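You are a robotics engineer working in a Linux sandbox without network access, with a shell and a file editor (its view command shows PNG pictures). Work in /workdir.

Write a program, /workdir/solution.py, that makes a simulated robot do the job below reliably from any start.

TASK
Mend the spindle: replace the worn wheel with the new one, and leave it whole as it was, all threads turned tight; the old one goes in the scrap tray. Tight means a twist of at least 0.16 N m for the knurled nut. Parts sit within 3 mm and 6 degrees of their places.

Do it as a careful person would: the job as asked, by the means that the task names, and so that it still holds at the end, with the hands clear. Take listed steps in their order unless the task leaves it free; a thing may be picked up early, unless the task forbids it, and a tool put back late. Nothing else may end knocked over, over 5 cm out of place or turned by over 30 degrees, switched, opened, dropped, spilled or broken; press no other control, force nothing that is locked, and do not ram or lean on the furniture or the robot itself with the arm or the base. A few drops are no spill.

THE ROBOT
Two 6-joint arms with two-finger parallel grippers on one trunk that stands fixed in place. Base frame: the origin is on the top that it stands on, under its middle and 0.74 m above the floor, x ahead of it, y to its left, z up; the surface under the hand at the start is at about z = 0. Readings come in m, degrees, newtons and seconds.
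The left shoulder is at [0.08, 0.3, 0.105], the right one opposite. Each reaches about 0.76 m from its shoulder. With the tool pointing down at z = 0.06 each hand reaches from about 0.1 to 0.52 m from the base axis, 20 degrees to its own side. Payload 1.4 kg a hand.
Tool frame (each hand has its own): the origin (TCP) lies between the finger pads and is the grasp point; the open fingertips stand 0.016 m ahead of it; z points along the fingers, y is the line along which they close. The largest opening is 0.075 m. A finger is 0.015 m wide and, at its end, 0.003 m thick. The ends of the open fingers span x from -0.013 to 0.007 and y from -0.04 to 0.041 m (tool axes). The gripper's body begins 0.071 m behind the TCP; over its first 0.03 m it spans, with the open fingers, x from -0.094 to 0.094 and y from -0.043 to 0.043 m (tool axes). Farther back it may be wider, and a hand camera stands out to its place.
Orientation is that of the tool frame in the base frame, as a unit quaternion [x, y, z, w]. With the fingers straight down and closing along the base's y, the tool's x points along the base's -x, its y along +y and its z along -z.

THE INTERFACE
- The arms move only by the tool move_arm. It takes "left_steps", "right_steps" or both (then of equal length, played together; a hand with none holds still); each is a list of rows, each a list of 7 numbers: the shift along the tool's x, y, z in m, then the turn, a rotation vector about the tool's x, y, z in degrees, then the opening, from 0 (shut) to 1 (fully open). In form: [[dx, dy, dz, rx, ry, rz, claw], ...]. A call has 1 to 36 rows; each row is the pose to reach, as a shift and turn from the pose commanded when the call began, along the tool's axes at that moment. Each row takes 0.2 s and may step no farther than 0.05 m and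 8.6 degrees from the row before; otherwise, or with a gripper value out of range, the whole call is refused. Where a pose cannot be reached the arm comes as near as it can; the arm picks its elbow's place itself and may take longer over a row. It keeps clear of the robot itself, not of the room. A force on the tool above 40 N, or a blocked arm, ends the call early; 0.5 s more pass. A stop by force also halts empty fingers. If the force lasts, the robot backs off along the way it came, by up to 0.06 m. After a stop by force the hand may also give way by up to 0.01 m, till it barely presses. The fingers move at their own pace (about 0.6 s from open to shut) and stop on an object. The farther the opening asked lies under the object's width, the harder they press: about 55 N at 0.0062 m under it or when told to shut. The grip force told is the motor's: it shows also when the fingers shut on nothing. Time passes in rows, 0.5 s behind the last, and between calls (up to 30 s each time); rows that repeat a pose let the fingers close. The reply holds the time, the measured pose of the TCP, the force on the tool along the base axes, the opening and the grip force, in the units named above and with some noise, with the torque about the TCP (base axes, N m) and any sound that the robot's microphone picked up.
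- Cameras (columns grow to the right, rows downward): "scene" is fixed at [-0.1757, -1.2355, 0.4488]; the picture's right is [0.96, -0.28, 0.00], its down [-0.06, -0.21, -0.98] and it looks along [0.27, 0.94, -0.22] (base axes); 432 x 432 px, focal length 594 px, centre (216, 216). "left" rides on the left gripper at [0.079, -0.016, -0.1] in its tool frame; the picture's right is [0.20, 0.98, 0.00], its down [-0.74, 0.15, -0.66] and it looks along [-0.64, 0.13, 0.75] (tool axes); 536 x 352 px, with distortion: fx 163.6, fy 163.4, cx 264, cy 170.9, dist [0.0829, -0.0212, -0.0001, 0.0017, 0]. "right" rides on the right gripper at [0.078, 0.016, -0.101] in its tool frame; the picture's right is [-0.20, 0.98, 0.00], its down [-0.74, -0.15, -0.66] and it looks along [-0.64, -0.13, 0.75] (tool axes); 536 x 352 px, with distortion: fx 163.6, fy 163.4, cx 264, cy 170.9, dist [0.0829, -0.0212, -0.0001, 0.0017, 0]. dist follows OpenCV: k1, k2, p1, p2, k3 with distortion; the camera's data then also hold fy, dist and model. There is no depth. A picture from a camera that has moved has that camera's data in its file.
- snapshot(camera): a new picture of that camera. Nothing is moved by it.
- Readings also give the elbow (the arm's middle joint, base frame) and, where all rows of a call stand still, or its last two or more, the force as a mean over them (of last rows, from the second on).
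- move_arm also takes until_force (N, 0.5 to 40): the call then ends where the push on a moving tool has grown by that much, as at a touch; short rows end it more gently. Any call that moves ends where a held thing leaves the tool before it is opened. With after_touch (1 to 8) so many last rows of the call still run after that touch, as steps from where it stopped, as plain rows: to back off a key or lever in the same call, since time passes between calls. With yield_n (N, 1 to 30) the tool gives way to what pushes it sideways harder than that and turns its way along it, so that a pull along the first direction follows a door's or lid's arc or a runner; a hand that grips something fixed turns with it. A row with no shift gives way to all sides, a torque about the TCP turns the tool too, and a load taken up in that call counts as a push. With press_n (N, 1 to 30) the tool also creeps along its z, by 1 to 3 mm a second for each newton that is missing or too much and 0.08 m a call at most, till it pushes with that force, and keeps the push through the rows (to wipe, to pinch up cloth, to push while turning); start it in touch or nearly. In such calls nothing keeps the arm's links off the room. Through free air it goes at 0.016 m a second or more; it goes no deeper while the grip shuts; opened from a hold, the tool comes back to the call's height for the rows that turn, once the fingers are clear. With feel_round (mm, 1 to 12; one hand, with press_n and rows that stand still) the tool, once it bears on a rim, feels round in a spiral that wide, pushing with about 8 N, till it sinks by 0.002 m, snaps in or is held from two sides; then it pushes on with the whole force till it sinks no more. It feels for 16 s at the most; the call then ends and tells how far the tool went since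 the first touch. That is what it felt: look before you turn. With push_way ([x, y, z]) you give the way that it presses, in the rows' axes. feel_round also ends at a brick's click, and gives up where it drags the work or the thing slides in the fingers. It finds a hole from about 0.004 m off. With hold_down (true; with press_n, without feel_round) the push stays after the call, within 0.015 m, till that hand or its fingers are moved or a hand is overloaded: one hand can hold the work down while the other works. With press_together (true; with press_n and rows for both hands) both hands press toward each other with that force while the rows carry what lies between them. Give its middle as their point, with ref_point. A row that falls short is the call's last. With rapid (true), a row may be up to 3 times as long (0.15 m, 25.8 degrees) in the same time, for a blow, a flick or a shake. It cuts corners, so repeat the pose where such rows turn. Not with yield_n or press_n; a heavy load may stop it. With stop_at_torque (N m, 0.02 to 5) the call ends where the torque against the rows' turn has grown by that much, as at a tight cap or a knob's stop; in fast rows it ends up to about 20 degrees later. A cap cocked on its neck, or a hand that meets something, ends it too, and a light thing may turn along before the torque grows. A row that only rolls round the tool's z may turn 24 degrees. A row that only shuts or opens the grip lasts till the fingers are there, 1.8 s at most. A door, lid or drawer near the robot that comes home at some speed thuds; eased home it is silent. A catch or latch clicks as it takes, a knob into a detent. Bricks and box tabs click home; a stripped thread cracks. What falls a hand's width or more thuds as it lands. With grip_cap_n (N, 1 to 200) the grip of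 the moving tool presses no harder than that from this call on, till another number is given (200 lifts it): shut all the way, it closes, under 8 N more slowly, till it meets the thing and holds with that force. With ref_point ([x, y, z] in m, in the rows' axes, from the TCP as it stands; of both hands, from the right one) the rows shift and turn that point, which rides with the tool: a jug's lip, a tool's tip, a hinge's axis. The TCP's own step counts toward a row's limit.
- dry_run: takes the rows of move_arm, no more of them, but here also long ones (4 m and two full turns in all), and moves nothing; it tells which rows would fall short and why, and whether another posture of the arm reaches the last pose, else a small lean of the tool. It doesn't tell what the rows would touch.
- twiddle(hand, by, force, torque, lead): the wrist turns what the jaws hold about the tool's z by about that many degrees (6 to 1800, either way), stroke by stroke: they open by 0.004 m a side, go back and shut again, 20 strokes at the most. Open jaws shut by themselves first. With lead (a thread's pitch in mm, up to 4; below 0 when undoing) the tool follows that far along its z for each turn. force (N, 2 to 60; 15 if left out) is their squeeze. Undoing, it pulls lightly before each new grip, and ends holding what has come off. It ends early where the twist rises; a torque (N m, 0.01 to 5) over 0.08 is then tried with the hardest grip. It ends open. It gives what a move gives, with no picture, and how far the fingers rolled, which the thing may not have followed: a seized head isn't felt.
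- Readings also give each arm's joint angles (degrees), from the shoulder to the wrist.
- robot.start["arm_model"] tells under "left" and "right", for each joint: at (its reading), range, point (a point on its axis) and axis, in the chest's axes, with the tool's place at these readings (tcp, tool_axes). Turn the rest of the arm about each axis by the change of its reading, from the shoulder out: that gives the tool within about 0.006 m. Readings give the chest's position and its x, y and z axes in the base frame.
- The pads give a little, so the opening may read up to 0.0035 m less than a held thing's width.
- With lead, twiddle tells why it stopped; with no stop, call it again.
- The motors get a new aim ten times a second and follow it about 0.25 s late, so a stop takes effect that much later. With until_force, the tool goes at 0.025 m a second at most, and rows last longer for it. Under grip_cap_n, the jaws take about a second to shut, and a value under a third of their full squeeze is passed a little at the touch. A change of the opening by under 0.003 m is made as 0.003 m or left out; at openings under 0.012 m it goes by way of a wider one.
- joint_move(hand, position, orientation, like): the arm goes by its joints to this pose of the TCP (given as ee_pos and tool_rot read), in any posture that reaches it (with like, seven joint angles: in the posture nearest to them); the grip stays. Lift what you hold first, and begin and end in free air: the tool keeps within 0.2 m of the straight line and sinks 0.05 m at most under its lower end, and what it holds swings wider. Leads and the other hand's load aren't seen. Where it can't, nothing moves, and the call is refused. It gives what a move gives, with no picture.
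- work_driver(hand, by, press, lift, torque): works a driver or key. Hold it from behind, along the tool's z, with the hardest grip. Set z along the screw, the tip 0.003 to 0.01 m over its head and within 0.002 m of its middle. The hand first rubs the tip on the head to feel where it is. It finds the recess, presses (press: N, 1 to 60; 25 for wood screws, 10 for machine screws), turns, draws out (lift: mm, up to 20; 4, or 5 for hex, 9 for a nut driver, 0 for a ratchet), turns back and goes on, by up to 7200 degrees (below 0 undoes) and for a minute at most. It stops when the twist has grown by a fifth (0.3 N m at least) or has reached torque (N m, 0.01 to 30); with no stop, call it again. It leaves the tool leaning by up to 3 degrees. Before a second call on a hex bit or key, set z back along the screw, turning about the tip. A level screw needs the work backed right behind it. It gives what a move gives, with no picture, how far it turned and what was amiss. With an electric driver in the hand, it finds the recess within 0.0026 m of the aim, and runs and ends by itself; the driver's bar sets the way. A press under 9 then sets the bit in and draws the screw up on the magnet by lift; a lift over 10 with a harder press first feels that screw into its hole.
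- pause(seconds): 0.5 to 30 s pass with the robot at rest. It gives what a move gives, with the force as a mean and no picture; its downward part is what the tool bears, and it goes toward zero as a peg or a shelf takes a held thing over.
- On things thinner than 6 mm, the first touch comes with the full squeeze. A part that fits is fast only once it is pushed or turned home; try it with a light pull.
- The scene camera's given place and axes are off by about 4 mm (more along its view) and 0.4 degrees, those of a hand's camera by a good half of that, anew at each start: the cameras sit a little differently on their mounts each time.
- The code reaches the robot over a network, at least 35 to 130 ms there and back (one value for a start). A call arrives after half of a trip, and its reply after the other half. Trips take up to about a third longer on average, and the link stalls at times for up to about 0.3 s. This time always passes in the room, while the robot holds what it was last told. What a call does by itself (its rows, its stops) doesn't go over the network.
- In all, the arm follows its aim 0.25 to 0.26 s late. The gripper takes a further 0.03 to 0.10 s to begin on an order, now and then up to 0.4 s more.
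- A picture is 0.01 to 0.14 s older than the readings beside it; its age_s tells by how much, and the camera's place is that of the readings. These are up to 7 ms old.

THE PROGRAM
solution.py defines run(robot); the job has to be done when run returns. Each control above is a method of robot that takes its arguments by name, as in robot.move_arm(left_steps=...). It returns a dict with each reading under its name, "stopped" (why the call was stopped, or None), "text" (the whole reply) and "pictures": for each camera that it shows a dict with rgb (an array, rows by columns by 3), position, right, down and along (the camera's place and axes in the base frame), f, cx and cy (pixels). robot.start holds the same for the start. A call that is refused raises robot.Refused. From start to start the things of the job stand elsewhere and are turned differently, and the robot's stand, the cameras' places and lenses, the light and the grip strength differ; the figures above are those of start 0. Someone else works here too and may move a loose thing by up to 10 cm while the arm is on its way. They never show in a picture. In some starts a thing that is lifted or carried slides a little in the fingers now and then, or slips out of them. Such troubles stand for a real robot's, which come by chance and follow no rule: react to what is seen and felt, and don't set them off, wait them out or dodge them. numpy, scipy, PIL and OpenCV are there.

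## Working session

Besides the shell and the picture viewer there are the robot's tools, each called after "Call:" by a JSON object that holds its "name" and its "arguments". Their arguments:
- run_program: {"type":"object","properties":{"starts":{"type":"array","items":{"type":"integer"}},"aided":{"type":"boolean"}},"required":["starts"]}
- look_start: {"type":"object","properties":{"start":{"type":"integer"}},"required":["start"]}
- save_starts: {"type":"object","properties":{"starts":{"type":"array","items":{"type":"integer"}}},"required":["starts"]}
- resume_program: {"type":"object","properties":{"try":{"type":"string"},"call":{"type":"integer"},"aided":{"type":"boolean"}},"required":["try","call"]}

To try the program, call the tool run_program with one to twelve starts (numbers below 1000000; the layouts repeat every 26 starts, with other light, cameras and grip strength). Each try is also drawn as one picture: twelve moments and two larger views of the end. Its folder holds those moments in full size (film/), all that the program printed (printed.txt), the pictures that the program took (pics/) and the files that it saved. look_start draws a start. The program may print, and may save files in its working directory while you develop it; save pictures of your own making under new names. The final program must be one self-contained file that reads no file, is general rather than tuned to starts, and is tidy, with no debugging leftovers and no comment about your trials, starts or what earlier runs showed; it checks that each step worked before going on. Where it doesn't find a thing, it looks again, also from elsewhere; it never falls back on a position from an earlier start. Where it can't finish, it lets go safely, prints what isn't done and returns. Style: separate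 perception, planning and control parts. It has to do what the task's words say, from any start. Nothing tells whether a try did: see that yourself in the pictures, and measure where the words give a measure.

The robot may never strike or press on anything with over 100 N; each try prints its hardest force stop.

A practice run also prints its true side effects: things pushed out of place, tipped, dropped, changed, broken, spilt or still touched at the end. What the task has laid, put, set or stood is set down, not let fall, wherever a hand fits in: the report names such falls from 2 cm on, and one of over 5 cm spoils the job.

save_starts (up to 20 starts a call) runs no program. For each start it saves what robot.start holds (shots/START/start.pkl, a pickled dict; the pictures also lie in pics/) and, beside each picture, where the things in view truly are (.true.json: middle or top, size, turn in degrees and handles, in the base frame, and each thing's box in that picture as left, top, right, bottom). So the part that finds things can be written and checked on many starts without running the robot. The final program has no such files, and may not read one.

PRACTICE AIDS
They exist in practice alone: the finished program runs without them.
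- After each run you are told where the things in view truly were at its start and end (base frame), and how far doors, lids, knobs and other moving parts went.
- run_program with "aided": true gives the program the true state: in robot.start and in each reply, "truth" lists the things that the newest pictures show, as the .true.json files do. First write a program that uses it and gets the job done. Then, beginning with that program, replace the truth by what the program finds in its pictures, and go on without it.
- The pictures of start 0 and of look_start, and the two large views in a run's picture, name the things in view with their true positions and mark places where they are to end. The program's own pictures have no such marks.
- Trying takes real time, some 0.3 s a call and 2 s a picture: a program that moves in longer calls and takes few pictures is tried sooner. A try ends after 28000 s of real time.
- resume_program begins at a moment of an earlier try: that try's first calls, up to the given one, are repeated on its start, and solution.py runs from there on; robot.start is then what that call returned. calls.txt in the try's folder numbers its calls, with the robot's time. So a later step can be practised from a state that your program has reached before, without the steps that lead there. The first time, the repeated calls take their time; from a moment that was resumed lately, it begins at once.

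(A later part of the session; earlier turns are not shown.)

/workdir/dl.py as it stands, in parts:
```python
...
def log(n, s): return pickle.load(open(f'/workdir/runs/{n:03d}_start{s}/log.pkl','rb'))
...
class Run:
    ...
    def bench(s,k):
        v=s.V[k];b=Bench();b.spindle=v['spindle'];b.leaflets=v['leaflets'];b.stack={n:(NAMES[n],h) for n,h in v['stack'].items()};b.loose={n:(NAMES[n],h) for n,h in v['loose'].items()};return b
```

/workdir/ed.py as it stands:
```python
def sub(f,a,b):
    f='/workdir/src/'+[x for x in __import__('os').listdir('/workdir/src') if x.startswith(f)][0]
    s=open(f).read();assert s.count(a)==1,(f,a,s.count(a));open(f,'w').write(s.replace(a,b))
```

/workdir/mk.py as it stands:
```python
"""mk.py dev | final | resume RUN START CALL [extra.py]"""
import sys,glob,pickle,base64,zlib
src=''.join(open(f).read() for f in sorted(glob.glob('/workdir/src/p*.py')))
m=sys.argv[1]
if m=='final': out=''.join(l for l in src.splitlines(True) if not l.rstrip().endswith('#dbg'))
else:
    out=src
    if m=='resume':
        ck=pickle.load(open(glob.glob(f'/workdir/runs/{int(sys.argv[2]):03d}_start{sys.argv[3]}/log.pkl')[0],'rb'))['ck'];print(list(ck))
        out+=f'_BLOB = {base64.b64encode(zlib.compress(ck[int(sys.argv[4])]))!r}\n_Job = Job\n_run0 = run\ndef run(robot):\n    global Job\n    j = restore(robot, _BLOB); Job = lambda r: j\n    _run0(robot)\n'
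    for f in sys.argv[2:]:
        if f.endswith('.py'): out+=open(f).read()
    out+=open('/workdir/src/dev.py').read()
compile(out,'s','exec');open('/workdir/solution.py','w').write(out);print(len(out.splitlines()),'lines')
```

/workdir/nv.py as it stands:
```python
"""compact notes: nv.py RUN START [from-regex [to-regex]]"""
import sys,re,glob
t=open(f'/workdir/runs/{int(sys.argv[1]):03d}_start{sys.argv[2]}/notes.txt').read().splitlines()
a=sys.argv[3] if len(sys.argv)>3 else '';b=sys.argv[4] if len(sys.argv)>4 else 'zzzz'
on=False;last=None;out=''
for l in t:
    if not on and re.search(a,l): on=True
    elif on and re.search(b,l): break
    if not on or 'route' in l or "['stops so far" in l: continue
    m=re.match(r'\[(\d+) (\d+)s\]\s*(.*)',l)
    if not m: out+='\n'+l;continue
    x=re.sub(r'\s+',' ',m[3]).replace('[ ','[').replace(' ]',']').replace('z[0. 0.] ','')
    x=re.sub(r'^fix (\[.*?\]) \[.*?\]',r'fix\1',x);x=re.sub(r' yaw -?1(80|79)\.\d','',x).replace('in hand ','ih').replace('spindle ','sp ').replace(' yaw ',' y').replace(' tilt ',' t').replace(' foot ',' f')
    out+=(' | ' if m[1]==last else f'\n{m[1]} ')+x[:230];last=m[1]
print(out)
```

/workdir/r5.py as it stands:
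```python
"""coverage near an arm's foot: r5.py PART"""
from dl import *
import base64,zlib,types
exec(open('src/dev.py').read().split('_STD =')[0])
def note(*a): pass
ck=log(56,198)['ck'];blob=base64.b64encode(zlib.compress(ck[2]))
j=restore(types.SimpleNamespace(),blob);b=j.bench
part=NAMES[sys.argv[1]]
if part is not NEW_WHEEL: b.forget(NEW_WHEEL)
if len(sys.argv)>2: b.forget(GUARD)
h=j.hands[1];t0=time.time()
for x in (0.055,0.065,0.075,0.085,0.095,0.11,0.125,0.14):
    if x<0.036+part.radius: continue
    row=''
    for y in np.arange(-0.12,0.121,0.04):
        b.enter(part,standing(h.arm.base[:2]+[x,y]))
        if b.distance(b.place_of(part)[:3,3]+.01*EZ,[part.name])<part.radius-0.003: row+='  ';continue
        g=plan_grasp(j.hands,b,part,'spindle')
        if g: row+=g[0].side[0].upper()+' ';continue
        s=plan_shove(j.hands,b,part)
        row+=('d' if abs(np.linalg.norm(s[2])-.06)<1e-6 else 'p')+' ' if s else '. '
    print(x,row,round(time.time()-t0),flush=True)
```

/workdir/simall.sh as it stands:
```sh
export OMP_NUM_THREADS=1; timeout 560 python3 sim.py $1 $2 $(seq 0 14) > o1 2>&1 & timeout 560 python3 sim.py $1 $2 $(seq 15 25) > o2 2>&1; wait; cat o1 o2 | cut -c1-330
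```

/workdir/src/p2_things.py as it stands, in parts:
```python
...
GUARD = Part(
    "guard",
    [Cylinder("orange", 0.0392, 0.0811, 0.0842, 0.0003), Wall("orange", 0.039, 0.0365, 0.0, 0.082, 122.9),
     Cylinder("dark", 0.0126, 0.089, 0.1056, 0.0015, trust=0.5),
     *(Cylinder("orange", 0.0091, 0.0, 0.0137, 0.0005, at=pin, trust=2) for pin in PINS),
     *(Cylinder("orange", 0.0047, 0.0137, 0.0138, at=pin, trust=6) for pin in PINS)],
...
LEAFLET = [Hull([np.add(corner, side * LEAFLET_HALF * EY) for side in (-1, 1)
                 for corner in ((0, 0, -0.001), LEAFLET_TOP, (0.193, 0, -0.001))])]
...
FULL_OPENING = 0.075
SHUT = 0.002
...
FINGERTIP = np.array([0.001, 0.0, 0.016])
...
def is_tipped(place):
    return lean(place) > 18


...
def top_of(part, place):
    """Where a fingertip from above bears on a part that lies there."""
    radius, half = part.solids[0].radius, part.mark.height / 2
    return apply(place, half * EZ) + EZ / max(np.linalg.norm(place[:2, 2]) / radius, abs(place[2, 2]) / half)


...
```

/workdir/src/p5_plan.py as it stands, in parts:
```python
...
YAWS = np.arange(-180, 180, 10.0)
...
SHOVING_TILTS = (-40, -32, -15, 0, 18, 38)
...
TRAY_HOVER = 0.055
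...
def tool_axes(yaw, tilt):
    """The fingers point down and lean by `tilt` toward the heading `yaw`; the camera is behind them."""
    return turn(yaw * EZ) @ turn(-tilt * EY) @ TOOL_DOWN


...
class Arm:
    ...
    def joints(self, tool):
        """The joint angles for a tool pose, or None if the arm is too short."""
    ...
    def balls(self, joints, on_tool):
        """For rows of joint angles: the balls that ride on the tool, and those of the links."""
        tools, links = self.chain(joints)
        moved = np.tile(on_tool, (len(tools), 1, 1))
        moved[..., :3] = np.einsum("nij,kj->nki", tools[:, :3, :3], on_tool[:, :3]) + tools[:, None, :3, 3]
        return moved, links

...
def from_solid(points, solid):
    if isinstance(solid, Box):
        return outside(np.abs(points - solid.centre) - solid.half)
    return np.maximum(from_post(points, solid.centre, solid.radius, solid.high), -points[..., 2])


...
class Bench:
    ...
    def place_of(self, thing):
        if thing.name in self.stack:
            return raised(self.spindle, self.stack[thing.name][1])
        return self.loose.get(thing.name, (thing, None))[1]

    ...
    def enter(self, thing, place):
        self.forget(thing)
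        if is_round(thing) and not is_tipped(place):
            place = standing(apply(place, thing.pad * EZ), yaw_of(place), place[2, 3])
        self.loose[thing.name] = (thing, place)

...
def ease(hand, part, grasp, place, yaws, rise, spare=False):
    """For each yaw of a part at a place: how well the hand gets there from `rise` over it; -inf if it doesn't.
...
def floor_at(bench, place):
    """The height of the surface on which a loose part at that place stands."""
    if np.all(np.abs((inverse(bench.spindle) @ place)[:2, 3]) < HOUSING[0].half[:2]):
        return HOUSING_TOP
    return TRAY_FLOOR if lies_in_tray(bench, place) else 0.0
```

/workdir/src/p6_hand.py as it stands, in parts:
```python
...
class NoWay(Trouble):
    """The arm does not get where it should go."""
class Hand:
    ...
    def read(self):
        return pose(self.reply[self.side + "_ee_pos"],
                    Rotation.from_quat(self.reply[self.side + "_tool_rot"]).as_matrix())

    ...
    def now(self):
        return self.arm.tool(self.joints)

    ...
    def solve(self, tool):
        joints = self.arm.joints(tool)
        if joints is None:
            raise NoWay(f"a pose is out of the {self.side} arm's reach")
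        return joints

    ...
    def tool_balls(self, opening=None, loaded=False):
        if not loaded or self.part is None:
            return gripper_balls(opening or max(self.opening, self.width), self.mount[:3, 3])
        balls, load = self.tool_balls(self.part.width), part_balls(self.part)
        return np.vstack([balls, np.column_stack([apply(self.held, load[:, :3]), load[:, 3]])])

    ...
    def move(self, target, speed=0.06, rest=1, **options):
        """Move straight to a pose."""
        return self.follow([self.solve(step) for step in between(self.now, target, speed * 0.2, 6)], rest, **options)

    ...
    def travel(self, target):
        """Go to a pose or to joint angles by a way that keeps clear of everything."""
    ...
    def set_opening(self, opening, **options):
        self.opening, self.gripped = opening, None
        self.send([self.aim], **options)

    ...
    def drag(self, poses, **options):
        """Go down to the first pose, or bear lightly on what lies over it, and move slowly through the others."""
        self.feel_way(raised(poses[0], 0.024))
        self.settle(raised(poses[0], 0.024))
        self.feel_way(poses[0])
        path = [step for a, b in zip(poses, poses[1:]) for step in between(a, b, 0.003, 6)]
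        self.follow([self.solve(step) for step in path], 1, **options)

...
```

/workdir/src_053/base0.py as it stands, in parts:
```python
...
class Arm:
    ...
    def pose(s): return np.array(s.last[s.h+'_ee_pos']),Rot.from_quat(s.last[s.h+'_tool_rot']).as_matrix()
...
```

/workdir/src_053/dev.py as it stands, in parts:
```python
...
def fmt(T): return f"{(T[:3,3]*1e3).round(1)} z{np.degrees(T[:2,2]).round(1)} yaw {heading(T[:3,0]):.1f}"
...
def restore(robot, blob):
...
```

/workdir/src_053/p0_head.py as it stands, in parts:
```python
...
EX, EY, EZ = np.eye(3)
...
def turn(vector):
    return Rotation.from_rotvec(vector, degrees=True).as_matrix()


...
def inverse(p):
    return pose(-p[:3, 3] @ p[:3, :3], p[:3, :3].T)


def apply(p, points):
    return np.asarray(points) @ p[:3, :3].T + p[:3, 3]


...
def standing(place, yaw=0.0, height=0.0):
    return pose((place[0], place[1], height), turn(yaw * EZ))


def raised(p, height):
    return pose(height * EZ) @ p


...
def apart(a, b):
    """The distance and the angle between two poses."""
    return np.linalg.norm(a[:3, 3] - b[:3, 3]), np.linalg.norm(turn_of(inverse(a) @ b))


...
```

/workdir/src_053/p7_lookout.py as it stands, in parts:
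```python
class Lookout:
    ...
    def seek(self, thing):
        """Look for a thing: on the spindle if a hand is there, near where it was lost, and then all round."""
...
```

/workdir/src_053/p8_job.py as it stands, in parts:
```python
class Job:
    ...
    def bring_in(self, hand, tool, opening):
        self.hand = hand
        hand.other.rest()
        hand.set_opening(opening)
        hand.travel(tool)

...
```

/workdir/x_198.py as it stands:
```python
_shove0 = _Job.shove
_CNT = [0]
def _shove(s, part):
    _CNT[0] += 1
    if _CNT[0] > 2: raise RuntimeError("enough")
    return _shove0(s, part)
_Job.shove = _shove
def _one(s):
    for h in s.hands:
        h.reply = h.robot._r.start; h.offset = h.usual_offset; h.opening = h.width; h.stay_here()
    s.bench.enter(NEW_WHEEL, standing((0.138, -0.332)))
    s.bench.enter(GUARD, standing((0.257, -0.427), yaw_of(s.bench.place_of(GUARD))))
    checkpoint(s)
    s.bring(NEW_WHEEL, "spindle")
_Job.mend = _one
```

```bash
cd /workdir && export OMP_NUM_THREADS=1; python3 - <<'EOF'
from ed import sub
sub('p5', '''        strokes = ((True, top - under * EZ - behind * ahead, behind + 0.024),
                   (False, top - 0.007 * EZ - (0 if tipped else 0.45 * part.radius) * ahead, 0.06))
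        for hand, tilt, (pushing, start, length) in product(hands, SHOVING_TILTS, strokes):
            tip = pose(axes=tool_axes(0, tilt)) @ pose(-FINGERTIP)
            scores = np.min([ease(hand, part._replace(gap=SHUT), tip, pose(start + way * ahead), yaws, TRAY_HOVER,
                                  spare=pushing and way == 0) for way in (0, length / 2, length)], axis=0)
            if np.isfinite(scores.max()):
                tool = standing(start, yaws[scores.argmax()], start[2]) @ tip
                plans.append((scores.max() + 50 * room.mean() + 2 * pushing, hand, tool, length * ahead))
''', '''        strokes = ((True, top - under * EZ - behind * ahead, behind + 0.024),
                   (False, top - 0.007 * EZ - (0 if tipped else 0.45 * part.radius) * ahead, 0.06))
        for hand, tilt, (pushing, start, length) in product(hands, SHOVING_TILTS, strokes):
            tip, scores = pose(axes=tool_axes(0, tilt)) @ pose(-FINGERTIP), np.full(len(YAWS), np.inf)
            for way in length * np.array([0, 0.55, 0.75, 1]):
                free = scores > -np.inf
                scores[free] = np.minimum(scores[free], ease(hand, shut, tip, pose(start + way * ahead), YAWS[free],
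                                                             rise, spare=pushing and way == 0))
                if way > 0 and np.isfinite(scores.max()):
                    tool = standing(start, YAWS[scores.argmax()], start[2]) @ tip
                    plans.append((scores.max() + 50 * (room.mean() + way) + 3 * pushing, hand, tool, way * ahead, rise))
''')
sub('p5', '''    top, tipped, yaws = top_of(part, place), is_tipped(place), YAWS[::2]
''', '''    top, tipped, shut = top_of(part, place), is_tipped(place), part._replace(gap=SHUT)
    rise = TRAY_HOVER if floor_at(bench, place) else 0.03
''')
sub('p5', '''    """The hand, the pose and the stroke with which the shut fingertips shove a part that lies awkwardly; or None.
''', '''    """The hand, pose, stroke and rise with which the shut fingertips shove a part that lies awkwardly; or None.
''')
sub('p8', '''        (hand, tool, way), top = plan, top_of(part, self.bench.place_of(part))
        self.bring_in(hand, raised(tool, TRAY_HOVER), SHUT)
''', '''        (hand, tool, way, rise), top = plan, top_of(part, self.bench.place_of(part))
        self.bring_in(hand, raised(tool, rise), SHUT)
''')
sub('p8', '''        if apart(raised(tool, TRAY_HOVER), hand.now)[0] < 0.012:
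            hand.drag([tool, pose(way) @ tool])
            hand.move(raised(hand.now, TRAY_HOVER))
''', '''        if apart(raised(tool, rise), hand.now)[0] < 0.012:
            hand.drag([tool, pose(way) @ tool])
            hand.move(raised(hand.now, rise))
''')
EOF
sed -i "s/row+=('d' if .*/row+=('%s%d'%('d' if (s[1]@np.r_[FINGERTIP,1])[2]>part.height-.0071 else 'p',np.linalg.norm(s[2])*100) if s else '. ')/; s/for x in (0.055.*/for x in (0.055,0.065,0.075,0.085,0.095):/; s/np.arange(-0.12,0.121,0.04)/np.arange(-0.08,0.041,0.02)/; s/        b.enter(part,standing(h.arm/        row+=' ';b.enter(part,standing(h.arm/" r5.py
(timeout 550 python3 r5.py "new wheel" noguard > o2 2>&1 &) ; timeout 550 python3 r5.py "new wheel" > o1 2>&1; echo guard; cat o1; echo noguard; cat o2
```

```text
guard
0.065  p7 p3 .  .     .  p3 37
0.075  p7 p7 p5 p3 .  p3 L  79
0.085  p7 p7 p5 p5 p3 L  L  119
0.095  p7 p7 p7 p7 p5 p5 L  177
noguard
0.065  p7 p3 .  .     .  p3 34
0.075  R  p7 p7 p5 p3 p3 L  67
0.085  R  p7 p7 p7 p7 L  L  97
0.095  R  R  R  R  R  p7 L  115
```

```bash
cd /workdir && export OMP_NUM_THREADS=1; python3 - <<'EOF'
from ed import sub
sub('p5', '''        if slack > 2.5 and all(np.abs(path[0] - joints).max() > 8 for joints in hand.barred):
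''', '''        if slack > 2.5 and all(np.abs(path - joints).max(1).min() > 8 for joints in hand.barred):
''')
sub('p6', '''                return
        raise NoWay(f"the {self.side} arm was stopped on its way")
''', '''                return
        self.barred.append(goal)
        raise NoWay(f"the {self.side} arm was stopped on its way")
''')
sub('p6', '''in the pose `held`.
''', '''in the pose `held`.
    `barred` lists postures that have not worked, which later plans avoid.
''')
sub('p8', '''        self.bring_in(hand, raised(tool, rise), SHUT)
''', '''        self.bring_in(hand, raised(tool, rise), SHUT)
        hand.barred.append(hand.solve(tool))
''')
sub('p8', '''        if part.name in self.bench.lost:
            self.lookout.seek(part)

    def topple''', '''        if part.name in self.bench.lost:
            self.lookout.seek(part)
        if np.linalg.norm(top_of(part, self.bench.place_of(part)) - top) > 0.008:
            hand.barred.pop()

    def topple''')
EOF
grep -n "def shove" -A24 src/p8_job.py; grep -n "def top_of" -A8 src/p2_things.py
```

```text
117:    def shove(self, part):
118-        """With the fingertips, bring a part out of a corner or from its rim onto a face."""
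119-        plan = plan_shove(self.hands, self.bench, part) if part.name in self.bench.loose else None
120-        if plan is None:
121-            self.bench.lost[part.name] = self.bench.place_of(part)[:3, 3]
122-            raise Trouble(f"no hand gets at the {part.name}")
123-        (hand, tool, way, rise), top = plan, top_of(part, self.bench.place_of(part))
124-        self.bring_in(hand, raised(tool, rise), SHUT)
125-        hand.barred.append(hand.solve(tool))
126-        tool = pose(top_of(part, self.lookout.look_at(hand, part)) - top) @ tool
127-        note("SHOVE", hand.side, fmt(tool), way)  #dbg
128-        if apart(raised(tool, rise), hand.now)[0] < 0.012:
129-            hand.drag([tool, pose(way) @ tool])
130-            hand.move(raised(hand.now, rise))
131-            self.lookout.miss(part, self.lookout.look(hand))
132-        if part.name in self.bench.lost:
133-            self.lookout.seek(part)
134-        if np.linalg.norm(top_of(part, self.bench.place_of(part)) - top) > 0.008:
135-            hand.barred.pop()
136-
137-    def topple(self, part):
138-        """A shiny part that leans mirrors the table, which hides its outline. Pinch it and let it tip over."""
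139-        hand = nearest(self.hands, self.bench.lost[part.name])[0]
140-        spot = self.lookout.glimpse(hand, part)
141-        tools = None if spot is None else plan_topple(hand, part, spot)
144:def top_of(part, place):
145-    """Where a fingertip from above bears on a part that lies there."""
146-    radius, half = part.solids[0].radius, part.mark.height / 2
147-    return apply(place, half * EZ) + EZ / max(np.linalg.norm(place[:2, 2]) / radius, abs(place[2, 2]) / half)
148-
149-
150-def part_balls(part):
151-    """Balls (x, y, z, radius) that cover a part."""
152-    if part is GUARD:
```

```bash
cd /workdir && python3 - <<'EOF'
from ed import sub
sub('p8', '''        hand.barred.append(hand.solve(tool))
        tool = pose(top_of''', '''        # The posture stays barred unless the part turns out to have moved.
        barred, hand.barred = hand.barred, hand.barred + [hand.solve(tool)]
        tool = pose(top_of''')
sub('p8', '''            hand.barred.pop()
''', '''            hand.barred = barred
''')
EOF
sed -i 's/_CNT\[0\] > 2/_CNT[0] > 6/' x_198.py; python3 mk.py resume 55 198 205 x_198.py
```

```text
[24, 45, 153, 177, 192, 205, 240, 269, 396]
2305 lines
```

Call:
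{"name": "resume_program", "arguments": {"try": "054_start198", "call": 204, "aided": true}}

```text
start 198: the program ran to its end; ended at 551 s after 90 calls; force stops 0; side effects: none; picture: runs/058_start198/film.png
truly, at the start (base frame, m): new wheel middle [0.151, -0.248, 0.016], turned 80.0 degrees; wheel flange middle [0.15, -0.02, 0.113], turned -90.0 degrees; wheel guard middle [0.15, -0.02, 0.117], turned -90.0 degrees; knurled nut middle [0.15, -0.02, 0.127], turned -90.0 degrees; worn wheel middle [0.15, -0.02, 0.09], turned -90.0 degrees; scrap top [0.267, 0.262, 0.004], turned -51.0 degrees; scrap tray middle [0.267, 0.262, 0.015], turned -51.0 degrees; die spring middle [0.195, -0.615, 0.015], turned -90.0 degrees; die bush middle [0.13, -0.6, 0.011], turned -90.0 degrees; guide pillar middle [0.049, -0.545, 0.053], turned -90.0 degrees; punch middle [0.049, -0.59, 0.034], turned -90.0 degrees; guide pillar middle [0.001, -0.545, 0.053], turned -90.0 degrees; punch middle [0.001, -0.59, 0.034], turned -90.0 degrees; white tool block middle [0.025, -0.62, 0.013], turned -90.0 degrees; leaflet middle [0.36, -0.113, 0.133], turned -96.0 degrees
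truly, at the end (base frame, m): new wheel middle [0.15, -0.02, 0.09], turned 52.0 degrees; wheel flange middle [0.205, -0.161, 0.007], turned -119.0 degrees; wheel guard middle [0.28, -0.421, 0.053], turned 155.0 degrees; knurled nut middle [0.166, 0.158, 0.007], turned -53.0 degrees; worn wheel middle [0.272, 0.267, 0.02], turned -30.0 degrees; scrap top [0.267, 0.262, 0.004], turned -51.0 degrees; guide pillar middle [0.049, -0.545, 0.053], turned -90.0 degrees; guide pillar middle [0.001, -0.545, 0.053], turned -90.0 degrees; die bush middle [0.13, -0.6, 0.011], turned -90.0 degrees; die spring middle [0.195, -0.615, 0.015], turned -90.0 degrees; punch middle [0.049, -0.59, 0.034], turned -90.0 degrees; scrap tray middle [0.267, 0.262, 0.015], turned -51.0 degrees; punch middle [0.001, -0.59, 0.034], turned -90.0 degrees; white tool block middle [0.025, -0.62, 0.013], turned -90.0 degrees; leaflet middle [0.36, -0.113, 0.133], turned -96.0 degrees
Trouble: the right arm finds no free way.
Trouble: the new wheel does not go on the spindle in this grip.
The new wheel is on, the nut is tight, the guard is back and the worn wheel lies in the scrap tray.
```

```bash
cd /workdir && python3 nv.py 58 198 | grep -v "^[0-9]* in \|^[0-9]* ih.*sp " | cut -c1-400
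```

```text
1 resync (0.00019999999999997797, 0.16154492396651457) 0.0699
2 resync (0.0, 0.0) 0.0366 | STEP new wheel spindle
5 look at new wheel [148.2 -331.8 1.8] y0.0 [(0.93, 157)] T[0.138, -0.332] f0.0 y76 t0 | SHOVE right [148.2 -389.8 29.4] z[-0. 36.8] y90.0 [0. 0.0533 0.]
13 find new wheel [('[149.1 -294.4 1.9] y0.0', 0.98, 157, '')] T[0.139, -0.295] f0.0 y79 t0
16 look at new wheel [148.7 -294.5 2.3] y0.0 [(0.96, 164)] T[0.139, -0.295] f0.0 y79 t0 | SHOVE right [127.1 -346.1 29.9] z[-6.4 36.3] y100.0 [0.0195 0.0338 0.]
22 find new wheel [('[159.3 -273.1 2.3] y0.0', 0.97, 161, '')] T[0.149, -0.273] f0.0 y73 t0
23 TROUBLE the right arm finds no free way
24 STEP new wheel spindle
27 look at new wheel [160.9 -273.4 2.3] y0.0 [(1.0, 145)] T[0.149, -0.273] f0.0 y73 t0
30 look at new wheel [161.3 -273.3 2.2] y-0.0 [(1.0, 180)] T[0.149, -0.273] f0.0 y73 t0
36 ih[(0.96, 159)] | took right 0.0529 [-11.9 -0.1 22.5] z[35.6 -0.1] T[0.151, -0.273] f0.034 y73 t0
39 ih[(0.97, 160)] | park [170. -230. 0.] z[-0. -0.] y60.0 0 0.47796208839711973
43 down -0.002 [171. -227.9 3.6] z[-0.4 -0.3] y60.2 [0.6, 1.0, 2.2]
47 look at new wheel [171.1 -228. 1.9] y60.4 [(1.0, 146)] T[0.159, -0.228] f0.0 y62 t0 | TROUBLE the new wheel does not go on the sp in this grip
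48 STEP new wheel spindle
52 look at new wheel [175.9 -225.1 1.2] y60.4 [(1.0, 161)] T[0.159, -0.228] f0.0 y62 t0
57 look at new wheel [176.9 -225.4 1.4] y60.4 [(0.95, 173)] T[0.159, -0.228] f0.0 y62 t0
63 ih[(0.98, 142)] | SLID [6.5 -0. 23.3] z[-25.1 0.] -> [8.5 -0.8 24.5] z[-25.6 0.] | took left 0.0522 [8.5 -0.8 24.5] z[-25.6 0.] T[0.159, -0.226] f0.036 y62 t0
88 sp 0.91 124 | fix[1. 0.8 0.3] | on sp new wheel 1.0 138 [0.2 0.4 73.8] z[0.1 0.4] y0.0 T[0.15, -0.02] f0.074 y52 t0
90 real 257
```

```bash
cd /workdir && cat > r8.py <<'EOF'
from dl import *
import base64,zlib,types
exec(open('src/dev.py').read().split('_STD =')[0])
def note(*a): pass
L=log(int(sys.argv[1]),198);ck=L['ck'];blob=base64.b64encode(zlib.compress(ck[2]))
j=restore(types.SimpleNamespace(),blob);b=j.bench;h=j.hands[1]
print(fmt(b.place_of(GUARD)))
V={v['id'][0]:v for v in L['views']}
for e in L['log'][1:int(sys.argv[2])]:
    r=e['r'];t={x['name']:x for x in r.get('truth',[])}.get('wheel guard')
    s=''
    if 'right_ee_pos' in r:
        h.reply=r;B=h.tool_balls(h.width);tool,links=h.arm.balls(h.joints,B);A=np.vstack([tool[0],links[0]])
        G=V[e['n']]['loose']['guard'] if e['n'] in V else b.place_of(GUARD);b.enter(GUARD,G)
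        d=np.min([from_solid(apply(inverse(G),A[:,:3]),so) for so in GUARD.solids],0)-A[:,3]
        s=f"{h.joints.round()} z{h.now[2,3]:.3f} gap {d.min():.3f} ({d.argmin()}) F{r['right_wrist_force']} G{G[:2,3].round(3)}"
    print(e['n'],e['name'][:4],s,(t['centre'][:2],t['yaw']) if t else '')
EOF
OMP_NUM_THREADS=1 python3 r8.py 58 50; grep "route" runs/058_start198/notes.txt | head -14
```

```text
[ 257. -427.    0.] z[0. 0.] yaw -99.8
1 join [-45. -19.  96.  83.  -0.  -0.] z0.230 gap 0.113 (1) F[-1.1, -0.2, -0.3] G[ 0.257 -0.427] ([0.257, -0.427], 170.0)
2 join [-45. -19.  96.  83.  -0.  -0.] z0.230 gap 0.113 (1) F[-0.7, 0.6, -0.7] G[ 0.257 -0.427] ([0.257, -0.427], 170.0)
3 move [-45. -19.  96.  83.  -0.  -0.] z0.230 gap 0.118 (1) F[-0.8, -0.8, -0.6] G[ 0.257 -0.427] ([0.257, -0.427], 170.0)
4 move [-70.  14. 126.  79.  12.  15.] z0.059 gap 0.042 (27) F[0.3, -1.1, 0.0] G[ 0.257 -0.427] ([0.257, -0.427], 170.0)
5 snap  ([0.257, -0.427], 170.0)
6 move [-68.  15. 125.  77.  14.  17.] z0.055 gap 0.033 (27) F[-0.1, 0.3, -0.2] G[ 0.257 -0.427] ([0.257, -0.427], 170.0)
7 move [-68.  15. 125.  77.  14.  17.] z0.054 gap 0.032 (27) F[0.1, -0.2, 0.5] G[ 0.257 -0.427] ([0.257, -0.427], 170.0)
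8 move [-68.  15. 125.  77.  14.  17.] z0.054 gap 0.032 (27) F[0.1, 1.0, 0.3] G[ 0.257 -0.427] ([0.257, -0.427], 170.0)
9 move [-68.  15. 125.  77.  14.  17.] z0.053 gap 0.031 (27) F[-0.7, 1.3, -0.1] G[ 0.257 -0.427] ([0.257, -0.427], 170.0)
10 move [-68.  18. 127.  72.  14.  17.] z0.031 gap 0.026 (27) F[-0.5, -0.8, 0.2] G[ 0.257 -0.427] ([0.257, -0.427], 170.0)
11 move [-62.  10. 139.  68.  17.  22.] z0.029 gap 0.015 (29) F[-0.4, -0.9, -0.3] G[ 0.257 -0.427] ([0.257, -0.427], 170.0)
12 move [-62.   5. 136.  75.  17.  22.] z0.058 gap 0.026 (29) F[-0.2, -0.9, 0.3] G[ 0.257 -0.427] ([0.257, -0.427], 170.0)
13 snap  ([0.257, -0.427], 170.0)
14 move [-62.   5. 136.  75.  17.  22.] z0.058 gap 0.026 (29) F[0.0, 0.3, -0.8] G[ 0.257 -0.427] ([0.257, -0.427], 170.0)
15 move [-62.   7. 134.  77.  11.  14.] z0.059 gap 0.028 (29) F[-1.1, 0.5, 0.7] G[ 0.257 -0.427] ([0.257, -0.427], 170.0)
16 snap  ([0.257, -0.427], 170.0)
17 move [-62.   8. 135.  76.  11.  14.] z0.054 gap 0.028 (29) F[0.0, 0.8, -0.5] G[ 0.257 -0.427] ([0.257, -0.427], 170.0)
18 move [-62.   8. 135.  76.  11.  14.] z0.054 gap 0.029 (29) F[0.4, 0.6, 0.6] G[ 0.257 -0.427] ([0.257, -0.427], 170.0)
19 move [-62.  12. 137.  70.  11.  14.] z0.031 gap 0.018 (29) F[0.0, 0.5, 1.2] G[ 0.257 -0.427] ([0.257, -0.427], 170.0)
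20 move [-53.   8. 142.  67.  17.  21.] z0.029 gap 0.005 (30) F[0.1, -1.5, 0.9] G[ 0.257 -0.427] ([0.257, -0.427], 170.0)
21 move [-53.   3. 139.  75.  17.  21.] z0.057 gap 0.008 (29) F[-0.7, -0.3, -1.0] G[ 0.257 -0.427] ([0.257, -0.427], 170.0)
22 snap  ([0.257, -0.427], 170.0)
23 move [-53.   3. 139.  75.  17.  21.] z0.058 gap 0.008 (29) F[-0.1, 0.0, -0.2] G[ 0.257 -0.427] ([0.257, -0.427], 170.0)
24 move [-53.   1. 137.  79.  17.  21.] z0.073 gap 0.008 (29) F[0.6, -0.3, -0.4] G[ 0.257 -0.427] ([0.257, -0.427], 170.0)
25 move [-53.   1. 135.  78.  24.  25.] z0.077 gap -0.018 (17) F[10.9, -1.0, 2.5] G[ 0.257 -0.427] ([0.268, -0.43], 169.0)
26 move [ 47.   8. 129.  79. -14. -18.] z0.068 gap 0.110 (0) F[1.1, -0.6, -0.3] G[ 0.257 -0.427] ([0.28, -0.421], 155.0)
27 snap  ([0.28, -0.421], 155.0)
28 move [ 47.   9. 130.  77. -14. -18.] z0.061 gap 0.110 (0) F[0.3, -0.9, 0.5] G[ 0.257 -0.427] ([0.28, -0.421], 155.0)
29 move [ 47.  14. 133.  70. -14. -19.] z0.030 gap 0.109 (0) F[0.0, 1.6, 1.3] G[ 0.257 -0.427] ([0.28, -0.421], 155.0)
30 snap  ([0.28, -0.421], 155.0)
31 move [ 47.  15. 133.  70. -14. -19.] z0.029 gap 0.109 (0) F[1.9, 4.3, 2.3] G[ 0.257 -0.427] ([0.28, -0.421], 155.0)
32 move [ 47.  15. 133.  70. -14. -19.] z0.029 gap 0.109 (0) F[2.3, 3.1, 2.8] G[ 0.257 -0.427] ([0.28, -0.421], 155.0)
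33 move [ 47.  15. 133.  70. -14. -19.] z0.029 gap 0.109 (0) F[2.3, 2.8, 2.6] G[ 0.257 -0.427] ([0.28, -0.421], 155.0)
34 move [ 47.  15. 133.  69. -14. -19.] z0.028 gap 0.115 (0) F[1.6, 2.1, 2.9] G[ 0.257 -0.427] ([0.28, -0.421], 155.0)
35 move [ 47.   9. 129.  78. -14. -19.] z0.063 gap 0.115 (0) F[0.3, -0.2, -1.7] G[ 0.257 -0.427] ([0.28, -0.421], 155.0)
36 snap  ([0.28, -0.421], 155.0)
37 move [ 47.   8. 127.  81. -14. -19.] z0.077 gap 0.116 (0) F[0.6, -0.3, -1.4] G[ 0.257 -0.427] ([0.28, -0.421], 155.0)
38 move [ 47.  18. 118.  82.  -9. -11.] z0.063 gap 0.149 (0) F[-0.1, -0.2, -0.3] G[ 0.257 -0.427] ([0.28, -0.421], 155.0)
39 snap  ([0.28, -0.421], 155.0)
40 move [ 47.  21. 121.  75.  -8. -10.] z0.033 gap 0.151 (0) F[0.5, 1.0, -0.2] G[ 0.257 -0.427] ([0.28, -0.421], 155.0)
41 move [ 47.  22. 121.  74.  -8. -10.] z0.029 gap 0.151 (0) F[0.0, 0.3, 0.9] G[ 0.257 -0.427] ([0.28, -0.421], 155.0)
42 move [ 47.  22. 121.  74.  -8. -10.] z0.029 gap 0.151 (0) F[0.4, 0.5, 1.5] G[ 0.257 -0.427] ([0.28, -0.421], 155.0)
43 move [ 47.  22. 121.  74.  -8. -10.] z0.029 gap 0.151 (0) F[0.6, 1.0, 2.2] G[ 0.257 -0.427] ([0.28, -0.421], 155.0)
44 move [ 47.  22. 121.  74.  -8. -10.] z0.029 gap 0.151 (0) F[0.4, 0.2, -0.3] G[ 0.257 -0.427] ([0.28, -0.421], 155.0)
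45 move [ 47.  22. 121.  74.  -8. -10.] z0.029 gap 0.144 (0) F[-0.5, -0.1, 1.1] G[ 0.257 -0.427] ([0.28, -0.421], 155.0)
46 move [ 47.  17. 118.  82.  -8. -11.] z0.066 gap 0.144 (0) F[0.3, -0.1, -0.8] G[ 0.257 -0.427] ([0.28, -0.421], 155.0)
47 snap  ([0.28, -0.421], 155.0)
48 move [ 47.  17. 117.  84.  -8. -10.] z0.074 gap 0.144 (0) F[-0.8, -0.4, -0.2] G[ 0.257 -0.427] ([0.28, -0.421], 155.0)
49 move [-45. -19.  96.  83.   0.  -0.] z0.229 gap 0.110 (1) F[-0.3, 0.5, 0.1] G[ 0.257 -0.427] ([0.28, -0.421], 155.0)
[3 404s]   route right 2 0.025 [0.112 0.024] [-70.  14. 126.  78.  12.  15.]
[14 430s]   route right 2 0.025 [0.014 0.006] [-62.   7. 134.  77.  11.  14.]
[24 458s]   route right 4 0.025 [-0.     0.013] [ 47.   8. 130.  79. -14. -18.]
[24 458s]   route right 2 0.025 [0.013 0.012] [ 47.  18. 118.  82.  -8. -10.]
[25 461s]   route right 4 0.025 [-0.04   0.011] [ 47.   8. 130.  79. -14. -18.]
[37 481s]   route right 2 0.025 [0.04  0.012] [ 47.  18. 118.  82.  -8. -10.]
[37 481s]   route right 2 0.025 [0.04  0.012] [ 47.  18. 118.  82.  -8. -10.]
[48 492s]   route left 3 0.025 [0.113 0.01 ] [-79.  51.  48.  57.   8. -17.]
[48 492s]   route left 3 0.025 [0.018 0.015] [-71.  -1.  96.  58.   1.  -1.]
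[48 492s]   route right 3 0.025 [0.01 0.11] [-45. -19.  96.  83.   0.   0.]
[50 500s]   route left 3 0.025 [0.113 0.01 ] [-79.  51.  48.  57.   8. -17.]
[63 521s]   route left 3 0.025 [0.026 0.015] [-71.  -1.  96.  58.   1.  -1.]
[63 521s]   route left 3 0.025 [0.026 0.019] [-71.  -1.  95.  59.   1.  -1.]
[89 546s]   route left 3 0.025 [0.035 0.113] [ 45. -19.  96.  83.   0.   0.]
```

```bash
cd /workdir && python3 - <<'EOF'
from ed import sub
sub('p8', '''        hand.set_opening(opening)
        hand.travel(tool)
''', '''        hand.approach(tool, opening)
''')
sub('p6', '''    def paced(self, path):
''', '''    def approach(self, target, opening):
        """Travel with empty fingers, and have them that far open there. They open only where room was planned."""
        if opening < self.opening:
            self.set_opening(opening)
        self.travel(target)
        if opening > self.opening:
            self.set_opening(opening)

    def paced(self, path):
''')
sub('p7', '''        if hand.part is None:
            hand.opening = FULL_OPENING
''', '')
sub('p7', '''                    hand.travel(joints)
''', '''                    hand.approach(joints, FULL_OPENING if hand.part is None else hand.opening)
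''')
sub('p6', '''"""Travel with empty fingers, and have them that far open there. They open only where room was planned."""''', '''"""Travel, and have the fingers that far open there. They open last, for there may be no room before."""''')
EOF
python3 mk.py resume 55 198 205 x_198.py; bash simall.sh 5 0.5
```

```text
[24, 45, 153, 177, 192, 205, 240, 269, 396]
2310 lines
0 ok guR20 n120 nuR17 mv(nu 0.30,0.01) flR6 mv(fl 0.42,-0.62) woR18 mv(ne 0.17,-0.32) neR22 <ew wheel does not go on the spindle in this grip.> neR34 flR36 nuR20 n120 guR103 top0.15 c298 27s
1 ok guR20 mv(gu 0.45,-0.38) n120 nuR17 mv(nu 0.21,-0.56) flR6 mv(fl 0.29,-0.53) woR18 neR28 flR36 nuR32 n120 guR90 top0.15 c270 17s
2 ok guR20 mv(gu 0.42,-0.44) n120 nuR17 mv(nu 0.32,-0.36) flR6 mv(fl 0.31,-0.46) woR18 neR31 mv(ne 0.34,-0.28) <ew wheel does not go on the spindle in this grip.> neR31 flR22 nuR19 n120 guR119 top0.15 c273 19s
3 ok guR20 n120 nuR17 flR6 mv(fl 0.42,-0.58) woR18 mv(ne 0.23,-0.41) neR23 flR36 nuR26 n120 guR113 top0.15 c242 15s
4 ok guR20 mv(gu 0.24,-0.47) n120 nuR17 mv(nu 0.37,-0.39) flR6 mv(fl 0.33,-0.22) woR18 mv(tr 0.17,0.12) neR23 flR25 nuR32 n120 guR63 top0.15 c252 16s
5 ok guR20 mv(gu 0.31,-0.40) n120 nuR17 flR6 woR18 mv(ne 0.26,-0.30) neR19 flR18 mv(nu 0.18,-0.52) nuR32 n120 guR71 top0.15 c272 29s
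6 ok guL20 n120 nuL17 mv(nu 0.37,0.25) flL6 mv(fl 0.29,0.51) woL18 mv(ne 0.08,-0.11) neL24 flL36 nuL24 n120 guL116 top0.15 c251 15s
7 ok guR20 mv(gu 0.37,-0.57) n120 nuR17 flR6 woR18 mv(ne 0.17,-0.50) neR34 flR36 mv(nu 0.40,-0.44) nuR32 n120 guR113 top0.15 c261 14s
8 ok guR20 n120 nuR17 mv(nu 0.39,-0.37) flR6 woR18 mv(ne 0.31,-0.27) neR39 flR36 nuR9 n120 mv(gu 0.34,-0.49) guR119 top0.15 c264 20s
9 ok guR20 mv(gu 0.31,-0.61) n120 nuR17 flR6 woR18 mv(ne 0.06,-0.48) neR25 flR36 nuR29 n120 guR119 top0.15 c249 16s
10 ok guL20 n120 nuL17 mv(nu 0.24,-0.15) flL6 woL18 mv(ne 0.30,-0.12) neR39 mv(fl 0.16,0.44) flL18 nuL32 n120 guL63 top0.15 c249 17s
11 ok guR20 n120 nuR17 mv(nu 0.28,-0.30) flR6 mv(fl 0.22,-0.22) woR18 mv(tr 0.31,0.21) <hand does not get to the tray.> woL25 neR7 flR30 nuR32 n120 mv(gu 0.25,-0.37) guR64 top0.15 c261 17s
12 ok guR20 n120 nuR17 mv(nu 0.29,-0.51) flR6 mv(fl 0.24,-0.35) woR18 mv(tr 0.16,0.11) mv(ne 0.24,-0.44) neR39 flR27 nuR12 n120 mv(gu 0.31,-0.52) guR117 top0.15 c249 15s
13 ok guR20 n120 nuR17 flR6 mv(fl 0.47,-0.38) woR18 mv(tr 0.23,0.06) mv(ne 0.37,-0.35) neR32 flR36 mv(nu 0.22,-0.49) nuR32 n120 mv(gu 0.36,-0.45) guR104 top0.15 c257 18s
14 ok guR20 mv(gu 0.39,-0.50) n120 nuR17 flR6 woR18 mv(tr 0.20,0.15) neR22 flR36 nuR32 n120 guR48 top0.15 c273 17s
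15 ok guR20 mv(gu 0.35,-0.45) n120 nuR17 flR6 mv(fl 0.27,-0.54) woR18 neR25 flR35 mv(nu 0.21,-0.58) nuR32 n120 guR80 top0.15 c265 22s
16 ok guR20 mv(gu 0.17,-0.42) n120 nuR17 mv(nu 0.28,-0.36) flR6 woL18 neR20 mv(ne 0.29,-0.47) <ew wheel does not go on the spindle in this grip.> neR36 flR19 nuR5 n120 guR33 top0.15 c316 55s
17 ok guR20 n120 nuR17 mv(nu 0.48,-0.42) flR6 mv(fl 0.23,-0.36) woL18 neR21 flR29 nuR32 n120 mv(gu 0.29,-0.37) guR82 top0.15 c257 16s
18 ok guR20 n120 nuL17 flL6 woL18 neR23 mv(fl 0.39,0.27) flL33 mv(nu 0.35,0.31) nuL21 n120 mv(gu 0.22,-0.41) guR29 top0.15 c251 17s
19 ok guR20 n120 nuR17 mv(nu 0.43,-0.36) flR6 mv(fl 0.26,-0.31) woL18 mv(tr 0.18,0.18) mv(ne 0.03,-0.10) neR19 flR22 nuR31 n120 guR88 top0.15 c266 20s
20 ok guL20 n120 nuR17 mv(nu 0.38,-0.38) flR6 woR18 mv(tr 0.22,0.24) <hand does not get to the tray.> woL20 mv(ne 0.17,-0.18) neL21 flR36 nuR32 n120 guL61 top0.15 c289 17s
21 ok guR20 n120 nuR17 flR6 mv(fl 0.21,-0.30) woR18 mv(tr 0.29,0.15) neR18 flR24 mv(nu 0.23,-0.36) nuR16 n120 mv(gu 0.29,-0.48) guR117 top0.15 c257 14s
22 ok guR20 n120 nuR17 flR6 mv(fl 0.29,-0.40) woR18 mv(tr 0.17,0.10) mv(ne 0.18,-0.40) neR24 flR31 mv(nu 0.41,-0.55) nuR32 n120 guR100 top0.15 c253 17s
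23 ok guR20 mv(gu 0.49,-0.45) n120 nuR17 flR6 mv(fl 0.32,-0.62) woR18 neR36 flR36 nuR32 n120 guR76 top0.15 c270 19s
24 ok guR20 mv(gu 0.14,0.05) n120 nuR17 flR6 woR18 mv(ne 0.23,-0.43) neR23 flR36 nuR32 n120 guR59 top0.15 c238 13s
25 ok guL20 mv(gu 0.18,-0.11) n120 nuL17 flL6 woL18 mv(ne 0.06,0.08) neL18 flL36 mv(nu 0.14,0.45) nuL29 n120 guL75 top0.15 c246 21s
```

Call:
{"name": "resume_program", "arguments": {"try": "054_start198", "call": 204, "aided": true}}

```text
start 198: the program ran to its end; ended at 527 s after 82 calls; force stops 0; side effects: none; picture: runs/059_start198/film.png
truly, at the start (base frame, m): new wheel middle [0.151, -0.248, 0.016], turned 80.0 degrees; wheel flange middle [0.15, -0.02, 0.113], turned -90.0 degrees; wheel guard middle [0.15, -0.02, 0.117], turned -90.0 degrees; knurled nut middle [0.15, -0.02, 0.127], turned -90.0 degrees; worn wheel middle [0.15, -0.02, 0.09], turned -90.0 degrees; scrap top [0.267, 0.262, 0.004], turned -51.0 degrees; scrap tray middle [0.267, 0.262, 0.015], turned -51.0 degrees; die spring middle [0.195, -0.615, 0.015], turned -90.0 degrees; die bush middle [0.13, -0.6, 0.011], turned -90.0 degrees; guide pillar middle [0.049, -0.545, 0.053], turned -90.0 degrees; punch middle [0.049, -0.59, 0.034], turned -90.0 degrees; guide pillar middle [0.001, -0.545, 0.053], turned -90.0 degrees; punch middle [0.001, -0.59, 0.034], turned -90.0 degrees; white tool block middle [0.025, -0.62, 0.013], turned -90.0 degrees; leaflet middle [0.36, -0.113, 0.133], turned -96.0 degrees
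truly, at the end (base frame, m): new wheel middle [0.15, -0.02, 0.09], turned 54.0 degrees; wheel flange middle [0.205, -0.161, 0.007], turned -119.0 degrees; wheel guard middle [0.257, -0.427, 0.053], turned 170.0 degrees; knurled nut middle [0.166, 0.158, 0.007], turned -53.0 degrees; worn wheel middle [0.272, 0.267, 0.02], turned -30.0 degrees; scrap top [0.267, 0.262, 0.004], turned -51.0 degrees; guide pillar middle [0.049, -0.545, 0.053], turned -90.0 degrees; die bush middle [0.13, -0.6, 0.011], turned -90.0 degrees; die spring middle [0.195, -0.615, 0.015], turned -90.0 degrees; guide pillar middle [0.001, -0.545, 0.053], turned -90.0 degrees; punch middle [0.049, -0.59, 0.034], turned -90.0 degrees; scrap tray middle [0.267, 0.262, 0.015], turned -51.0 degrees; punch middle [0.001, -0.59, 0.034], turned -90.0 degrees; white tool block middle [0.025, -0.62, 0.013], turned -90.0 degrees; leaflet middle [0.362, -0.115, 0.133], turned -96.0 degrees
Trouble: the new wheel does not go on the spindle in this grip.
The new wheel is on, the nut is tight, the guard is back and the worn wheel lies in the scrap tray.
```

```bash
cd /workdir && python3 nv.py 59 198 | grep -v "^[0-9]* in \|^[0-9]* ih.*sp " | cut -c1-260
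```

```text
1 resync (0.00019999999999997797, 0.16154492396651457) 0.0699
2 resync (0.0, 0.0) 0.0366 | STEP new wheel spindle
5 look at new wheel [148.2 -331.7 1.9] y0.0 [(0.95, 160)] T[0.138, -0.332] f0.0 y76 t0 | SHOVE right [148.2 -389.7 29.5] z[-0. 36.8] y90.0 [0. 0.0533 0.]
13 find new wheel [('[149.1 -294. 1.9] y0.0', 0.96, 152, '')] T[0.139, -0.294] f0.0 y79 t0
15 look at new wheel [148.8 -293.7 2.2] y0.0 [(0.94, 162)] T[0.139, -0.294] f0.0 y79 t0 | SHOVE right [127.2 -345.3 29.8] z[-6.4 36.3] y100.0 [0.0195 0.0338 0.]
21 find new wheel [('[159.6 -271.6 2.3] y0.0', 0.96, 152, '')] T[0.149, -0.272] f0.0 y73 t0
24 look at new wheel [161.5 -272.1 2.5] y0.0 [(1.0, 146)] T[0.149, -0.272] f0.0 y73 t0
27 look at new wheel [161.7 -271.8 2.1] y-0.0 [(1.0, 180)] T[0.149, -0.272] f0.0 y73 t0
33 ih[(0.99, 172)] | SLID [-11.7 0. 21.2] z[36.1 0.] -> [-9.2 -0.2 20.4] z[35.2 0.1] | took right 0.0529 [-9.2 -0.2 20.4] z[35.2 0.1] T[0.151, -0.271] f0.037 y73 t1
36 ih[(0.99, 172)] | park [170. -230. 0.] z[0. -0.] y60.0 0 0.39906510263001815
40 down -0.002 [171.3 -228.9 3.5] z[-0.4 -0.2] y60.2 [0.6, 1.4, 3.8]
44 look at new wheel [171.1 -229.2 1.7] y60.2 [(1.0, 148)] T[0.159, -0.229] f0.0 y64 t0 | TROUBLE the new wheel does not go on the sp in this grip
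45 STEP new wheel spindle
49 look at new wheel [175.6 -226. 1.2] y60.2 [(0.99, 160)] T[0.159, -0.229] f0.0 y64 t0
52 look at new wheel [176.5 -226.4 1.3] y60.2 [(0.94, 171)] T[0.159, -0.229] f0.0 y64 t0
58 ih[(0.99, 142)] | took left 0.0522 [7.9 -0.9 23.3] z[-26. 0.1] T[0.158, -0.226] f0.034 y64 t1
80 sp 0.87 121 | fix[0. 0. 0.1] | on sp new wheel 1.0 139 [0.4 0.2 74.1] z[0.1 0.3] y0.0 T[0.15, -0.02] f0.074 y54 t0
82 real 173
```

```bash
cd /workdir && cat > r9.py <<'EOF'
from dl import *
import base64,zlib,types
exec(open('src/dev.py').read().split('_STD =')[0])
def note(*a): pass
L=log(int(sys.argv[1]),198);ck=L['ck'];blob=base64.b64encode(zlib.compress(ck[2]))
j=restore(types.SimpleNamespace(),blob);b=j.bench
print([fmt(l) for l in b.leaflets],fmt(b.spindle))
last=None;pl=LEAFLET[0].planes
for e in L['log'][1:]:
    r=e['r'];t=[x for x in r.get('truth',[]) if x['name']=='leaflet' and abs(x['centre'][1])<.3]
    s=''
    for h in j.hands:
      if h.side+'_steps' in e['kw']:
        aim0=h.read;h.reply=r;B=h.tool_balls(h.width)
        Q=[h.told.joints(aim0@pose(w[:3],turn(np.array(w[3:6]))))+h.offset for w in e['kw'][h.side+'_steps']]
        tool,links=h.arm.balls(Q,B);A=np.concatenate([tool,links],1)
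        d=np.min([np.max(apply(inverse(p),A[...,:3])@pl[:,:3].T+pl[:,3],-1) for p in b.leaflets],0)-A[...,3]
        k=np.unravel_index(d.argmin(),d.shape)
        if d.min()<.03: s=f"{h.side} gap {d.min():.3f} row {k[0]}/{len(Q)} ball {k[1]} at {A[k][:3].round(3)} local {apply(inverse(b.leaflets[0]),A[k][:3]).round(3)} F{r[h.side+'_wrist_force']}"
    c=t[0]['centre'][:2] if t else last
    if s or c!=last: print(e['n'],s,t[0]['centre'][:2] if t else '')
    last=c
EOF
OMP_NUM_THREADS=1 python3 r9.py 59; grep -n "LEAFLET" -B1 -A4 src/p2_things.py | head -30
```

```text
['[ 277.4 -106.3    0. ] z[0. 0.] yaw -5.6', '[348.9 841.1   0. ] z[0. 0.] yaw -0.8'] [165.6 -17.5   0. ] z[0. 0.] yaw 0.1
1  [0.36, -0.113]
22 right gap 0.018 row 11/30 ball 30 at [ 0.313 -0.344  0.248] local [ 0.059 -0.233  0.248] F[0.4, -0.3, 1.0] [0.36, -0.113]
26 right gap 0.022 row 2/4 ball 16 at [ 0.244 -0.183  0.031] local [-0.026 -0.08   0.031] F[2.1, 3.3, 1.8] [0.36, -0.113]
28 right gap 0.021 row 1/3 ball 16 at [ 0.244 -0.184  0.03 ] local [-0.026 -0.081  0.03 ] F[1.8, 2.1, 1.5] [0.36, -0.113]
29 right gap 0.021 row 1/3 ball 16 at [ 0.244 -0.184  0.03 ] local [-0.026 -0.081  0.03 ] F[1.9, 2.9, 0.9] [0.36, -0.113]
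30 right gap 0.021 row 0/2 ball 16 at [ 0.244 -0.184  0.031] local [-0.026 -0.08   0.031] F[2.3, 3.2, 0.9] [0.36, -0.113]
31 right gap 0.027 row 0/1 ball 16 at [ 0.237 -0.18   0.029] local [-0.033 -0.078  0.029] F[3.1, 3.2, 1.1] [0.36, -0.113]
32 right gap 0.030 row 0/7 ball 16 at [ 0.238 -0.178  0.036] local [-0.033 -0.076  0.036] F[0.0, -0.2, 0.1] [0.36, -0.113]
35 right gap 0.025 row 3/5 ball 16 at [ 0.26  -0.152  0.065] local [-0.013 -0.047  0.065] F[-0.8, -0.3, 0.2] [0.36, -0.113]
37 right gap 0.013 row 2/4 ball 16 at [ 0.259 -0.152  0.037] local [-0.014 -0.048  0.037] F[0.1, 0.5, -0.3] [0.36, -0.113]
38 right gap 0.011 row 0/1 ball 16 at [ 0.26  -0.151  0.033] local [-0.013 -0.047  0.033] F[0.0, -0.4, 0.7] [0.36, -0.113]
39 right gap 0.010 row 0/1 ball 16 at [ 0.26  -0.151  0.031] local [-0.013 -0.046  0.031] F[-0.9, 0.4, 2.5] [0.36, -0.113]
40 right gap 0.010 row 0/1 ball 16 at [ 0.26  -0.151  0.03 ] local [-0.013 -0.046  0.03 ] F[0.6, 1.4, 3.8] [0.36, -0.113]
41 right gap 0.012 row 0/1 ball 16 at [ 0.26  -0.151  0.036] local [-0.013 -0.047  0.036] F[0.6, 1.1, 1.9] [0.36, -0.113]
42 right gap 0.004 row 0/1 ball 16 at [ 0.267 -0.156  0.033] local [-0.005 -0.05   0.033] F[0.8, 0.5, 1.0] [0.362, -0.115]
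43 right gap 0.011 row 0/5 ball 16 at [ 0.265 -0.157  0.044] local [-0.008 -0.051  0.044] F[0.9, 1.2, -1.6] [0.362, -0.115]
45 right gap 0.024 row 0/3 ball 16 at [ 0.266 -0.157  0.075] local [-0.007 -0.051  0.075] F[1.0, -0.9, -0.7] [0.362, -0.115]
46 right gap 0.023 row 1/24 ball 16 at [ 0.281 -0.158  0.103] local [ 0.008 -0.051  0.103] F[-0.2, -0.2, 0.0] [0.362, -0.115]
47 left gap 0.026 row 20/33 ball 1 at [ 0.359 -0.03   0.211] local [0.074 0.084 0.211] F[-0.4, 1.3, -0.7] [0.362, -0.115]
84-# The leaflet's frame lies in the middle of its front foot edge; the sheet leans back toward +x.
85:LEAFLET_TOP = np.array([0.134, 0.0, 0.265])
86:LEAFLET_HALF = 0.21
87:LEAFLET = [Hull([np.add(corner, side * LEAFLET_HALF * EY) for side in (-1, 1)
88:                 for corner in ((0, 0, -0.001), LEAFLET_TOP, (0.193, 0, -0.001))])]
89-
90-# The gripper, in the tool's frame.
91-FULL_OPENING = 0.075
92-SHUT = 0.002
```

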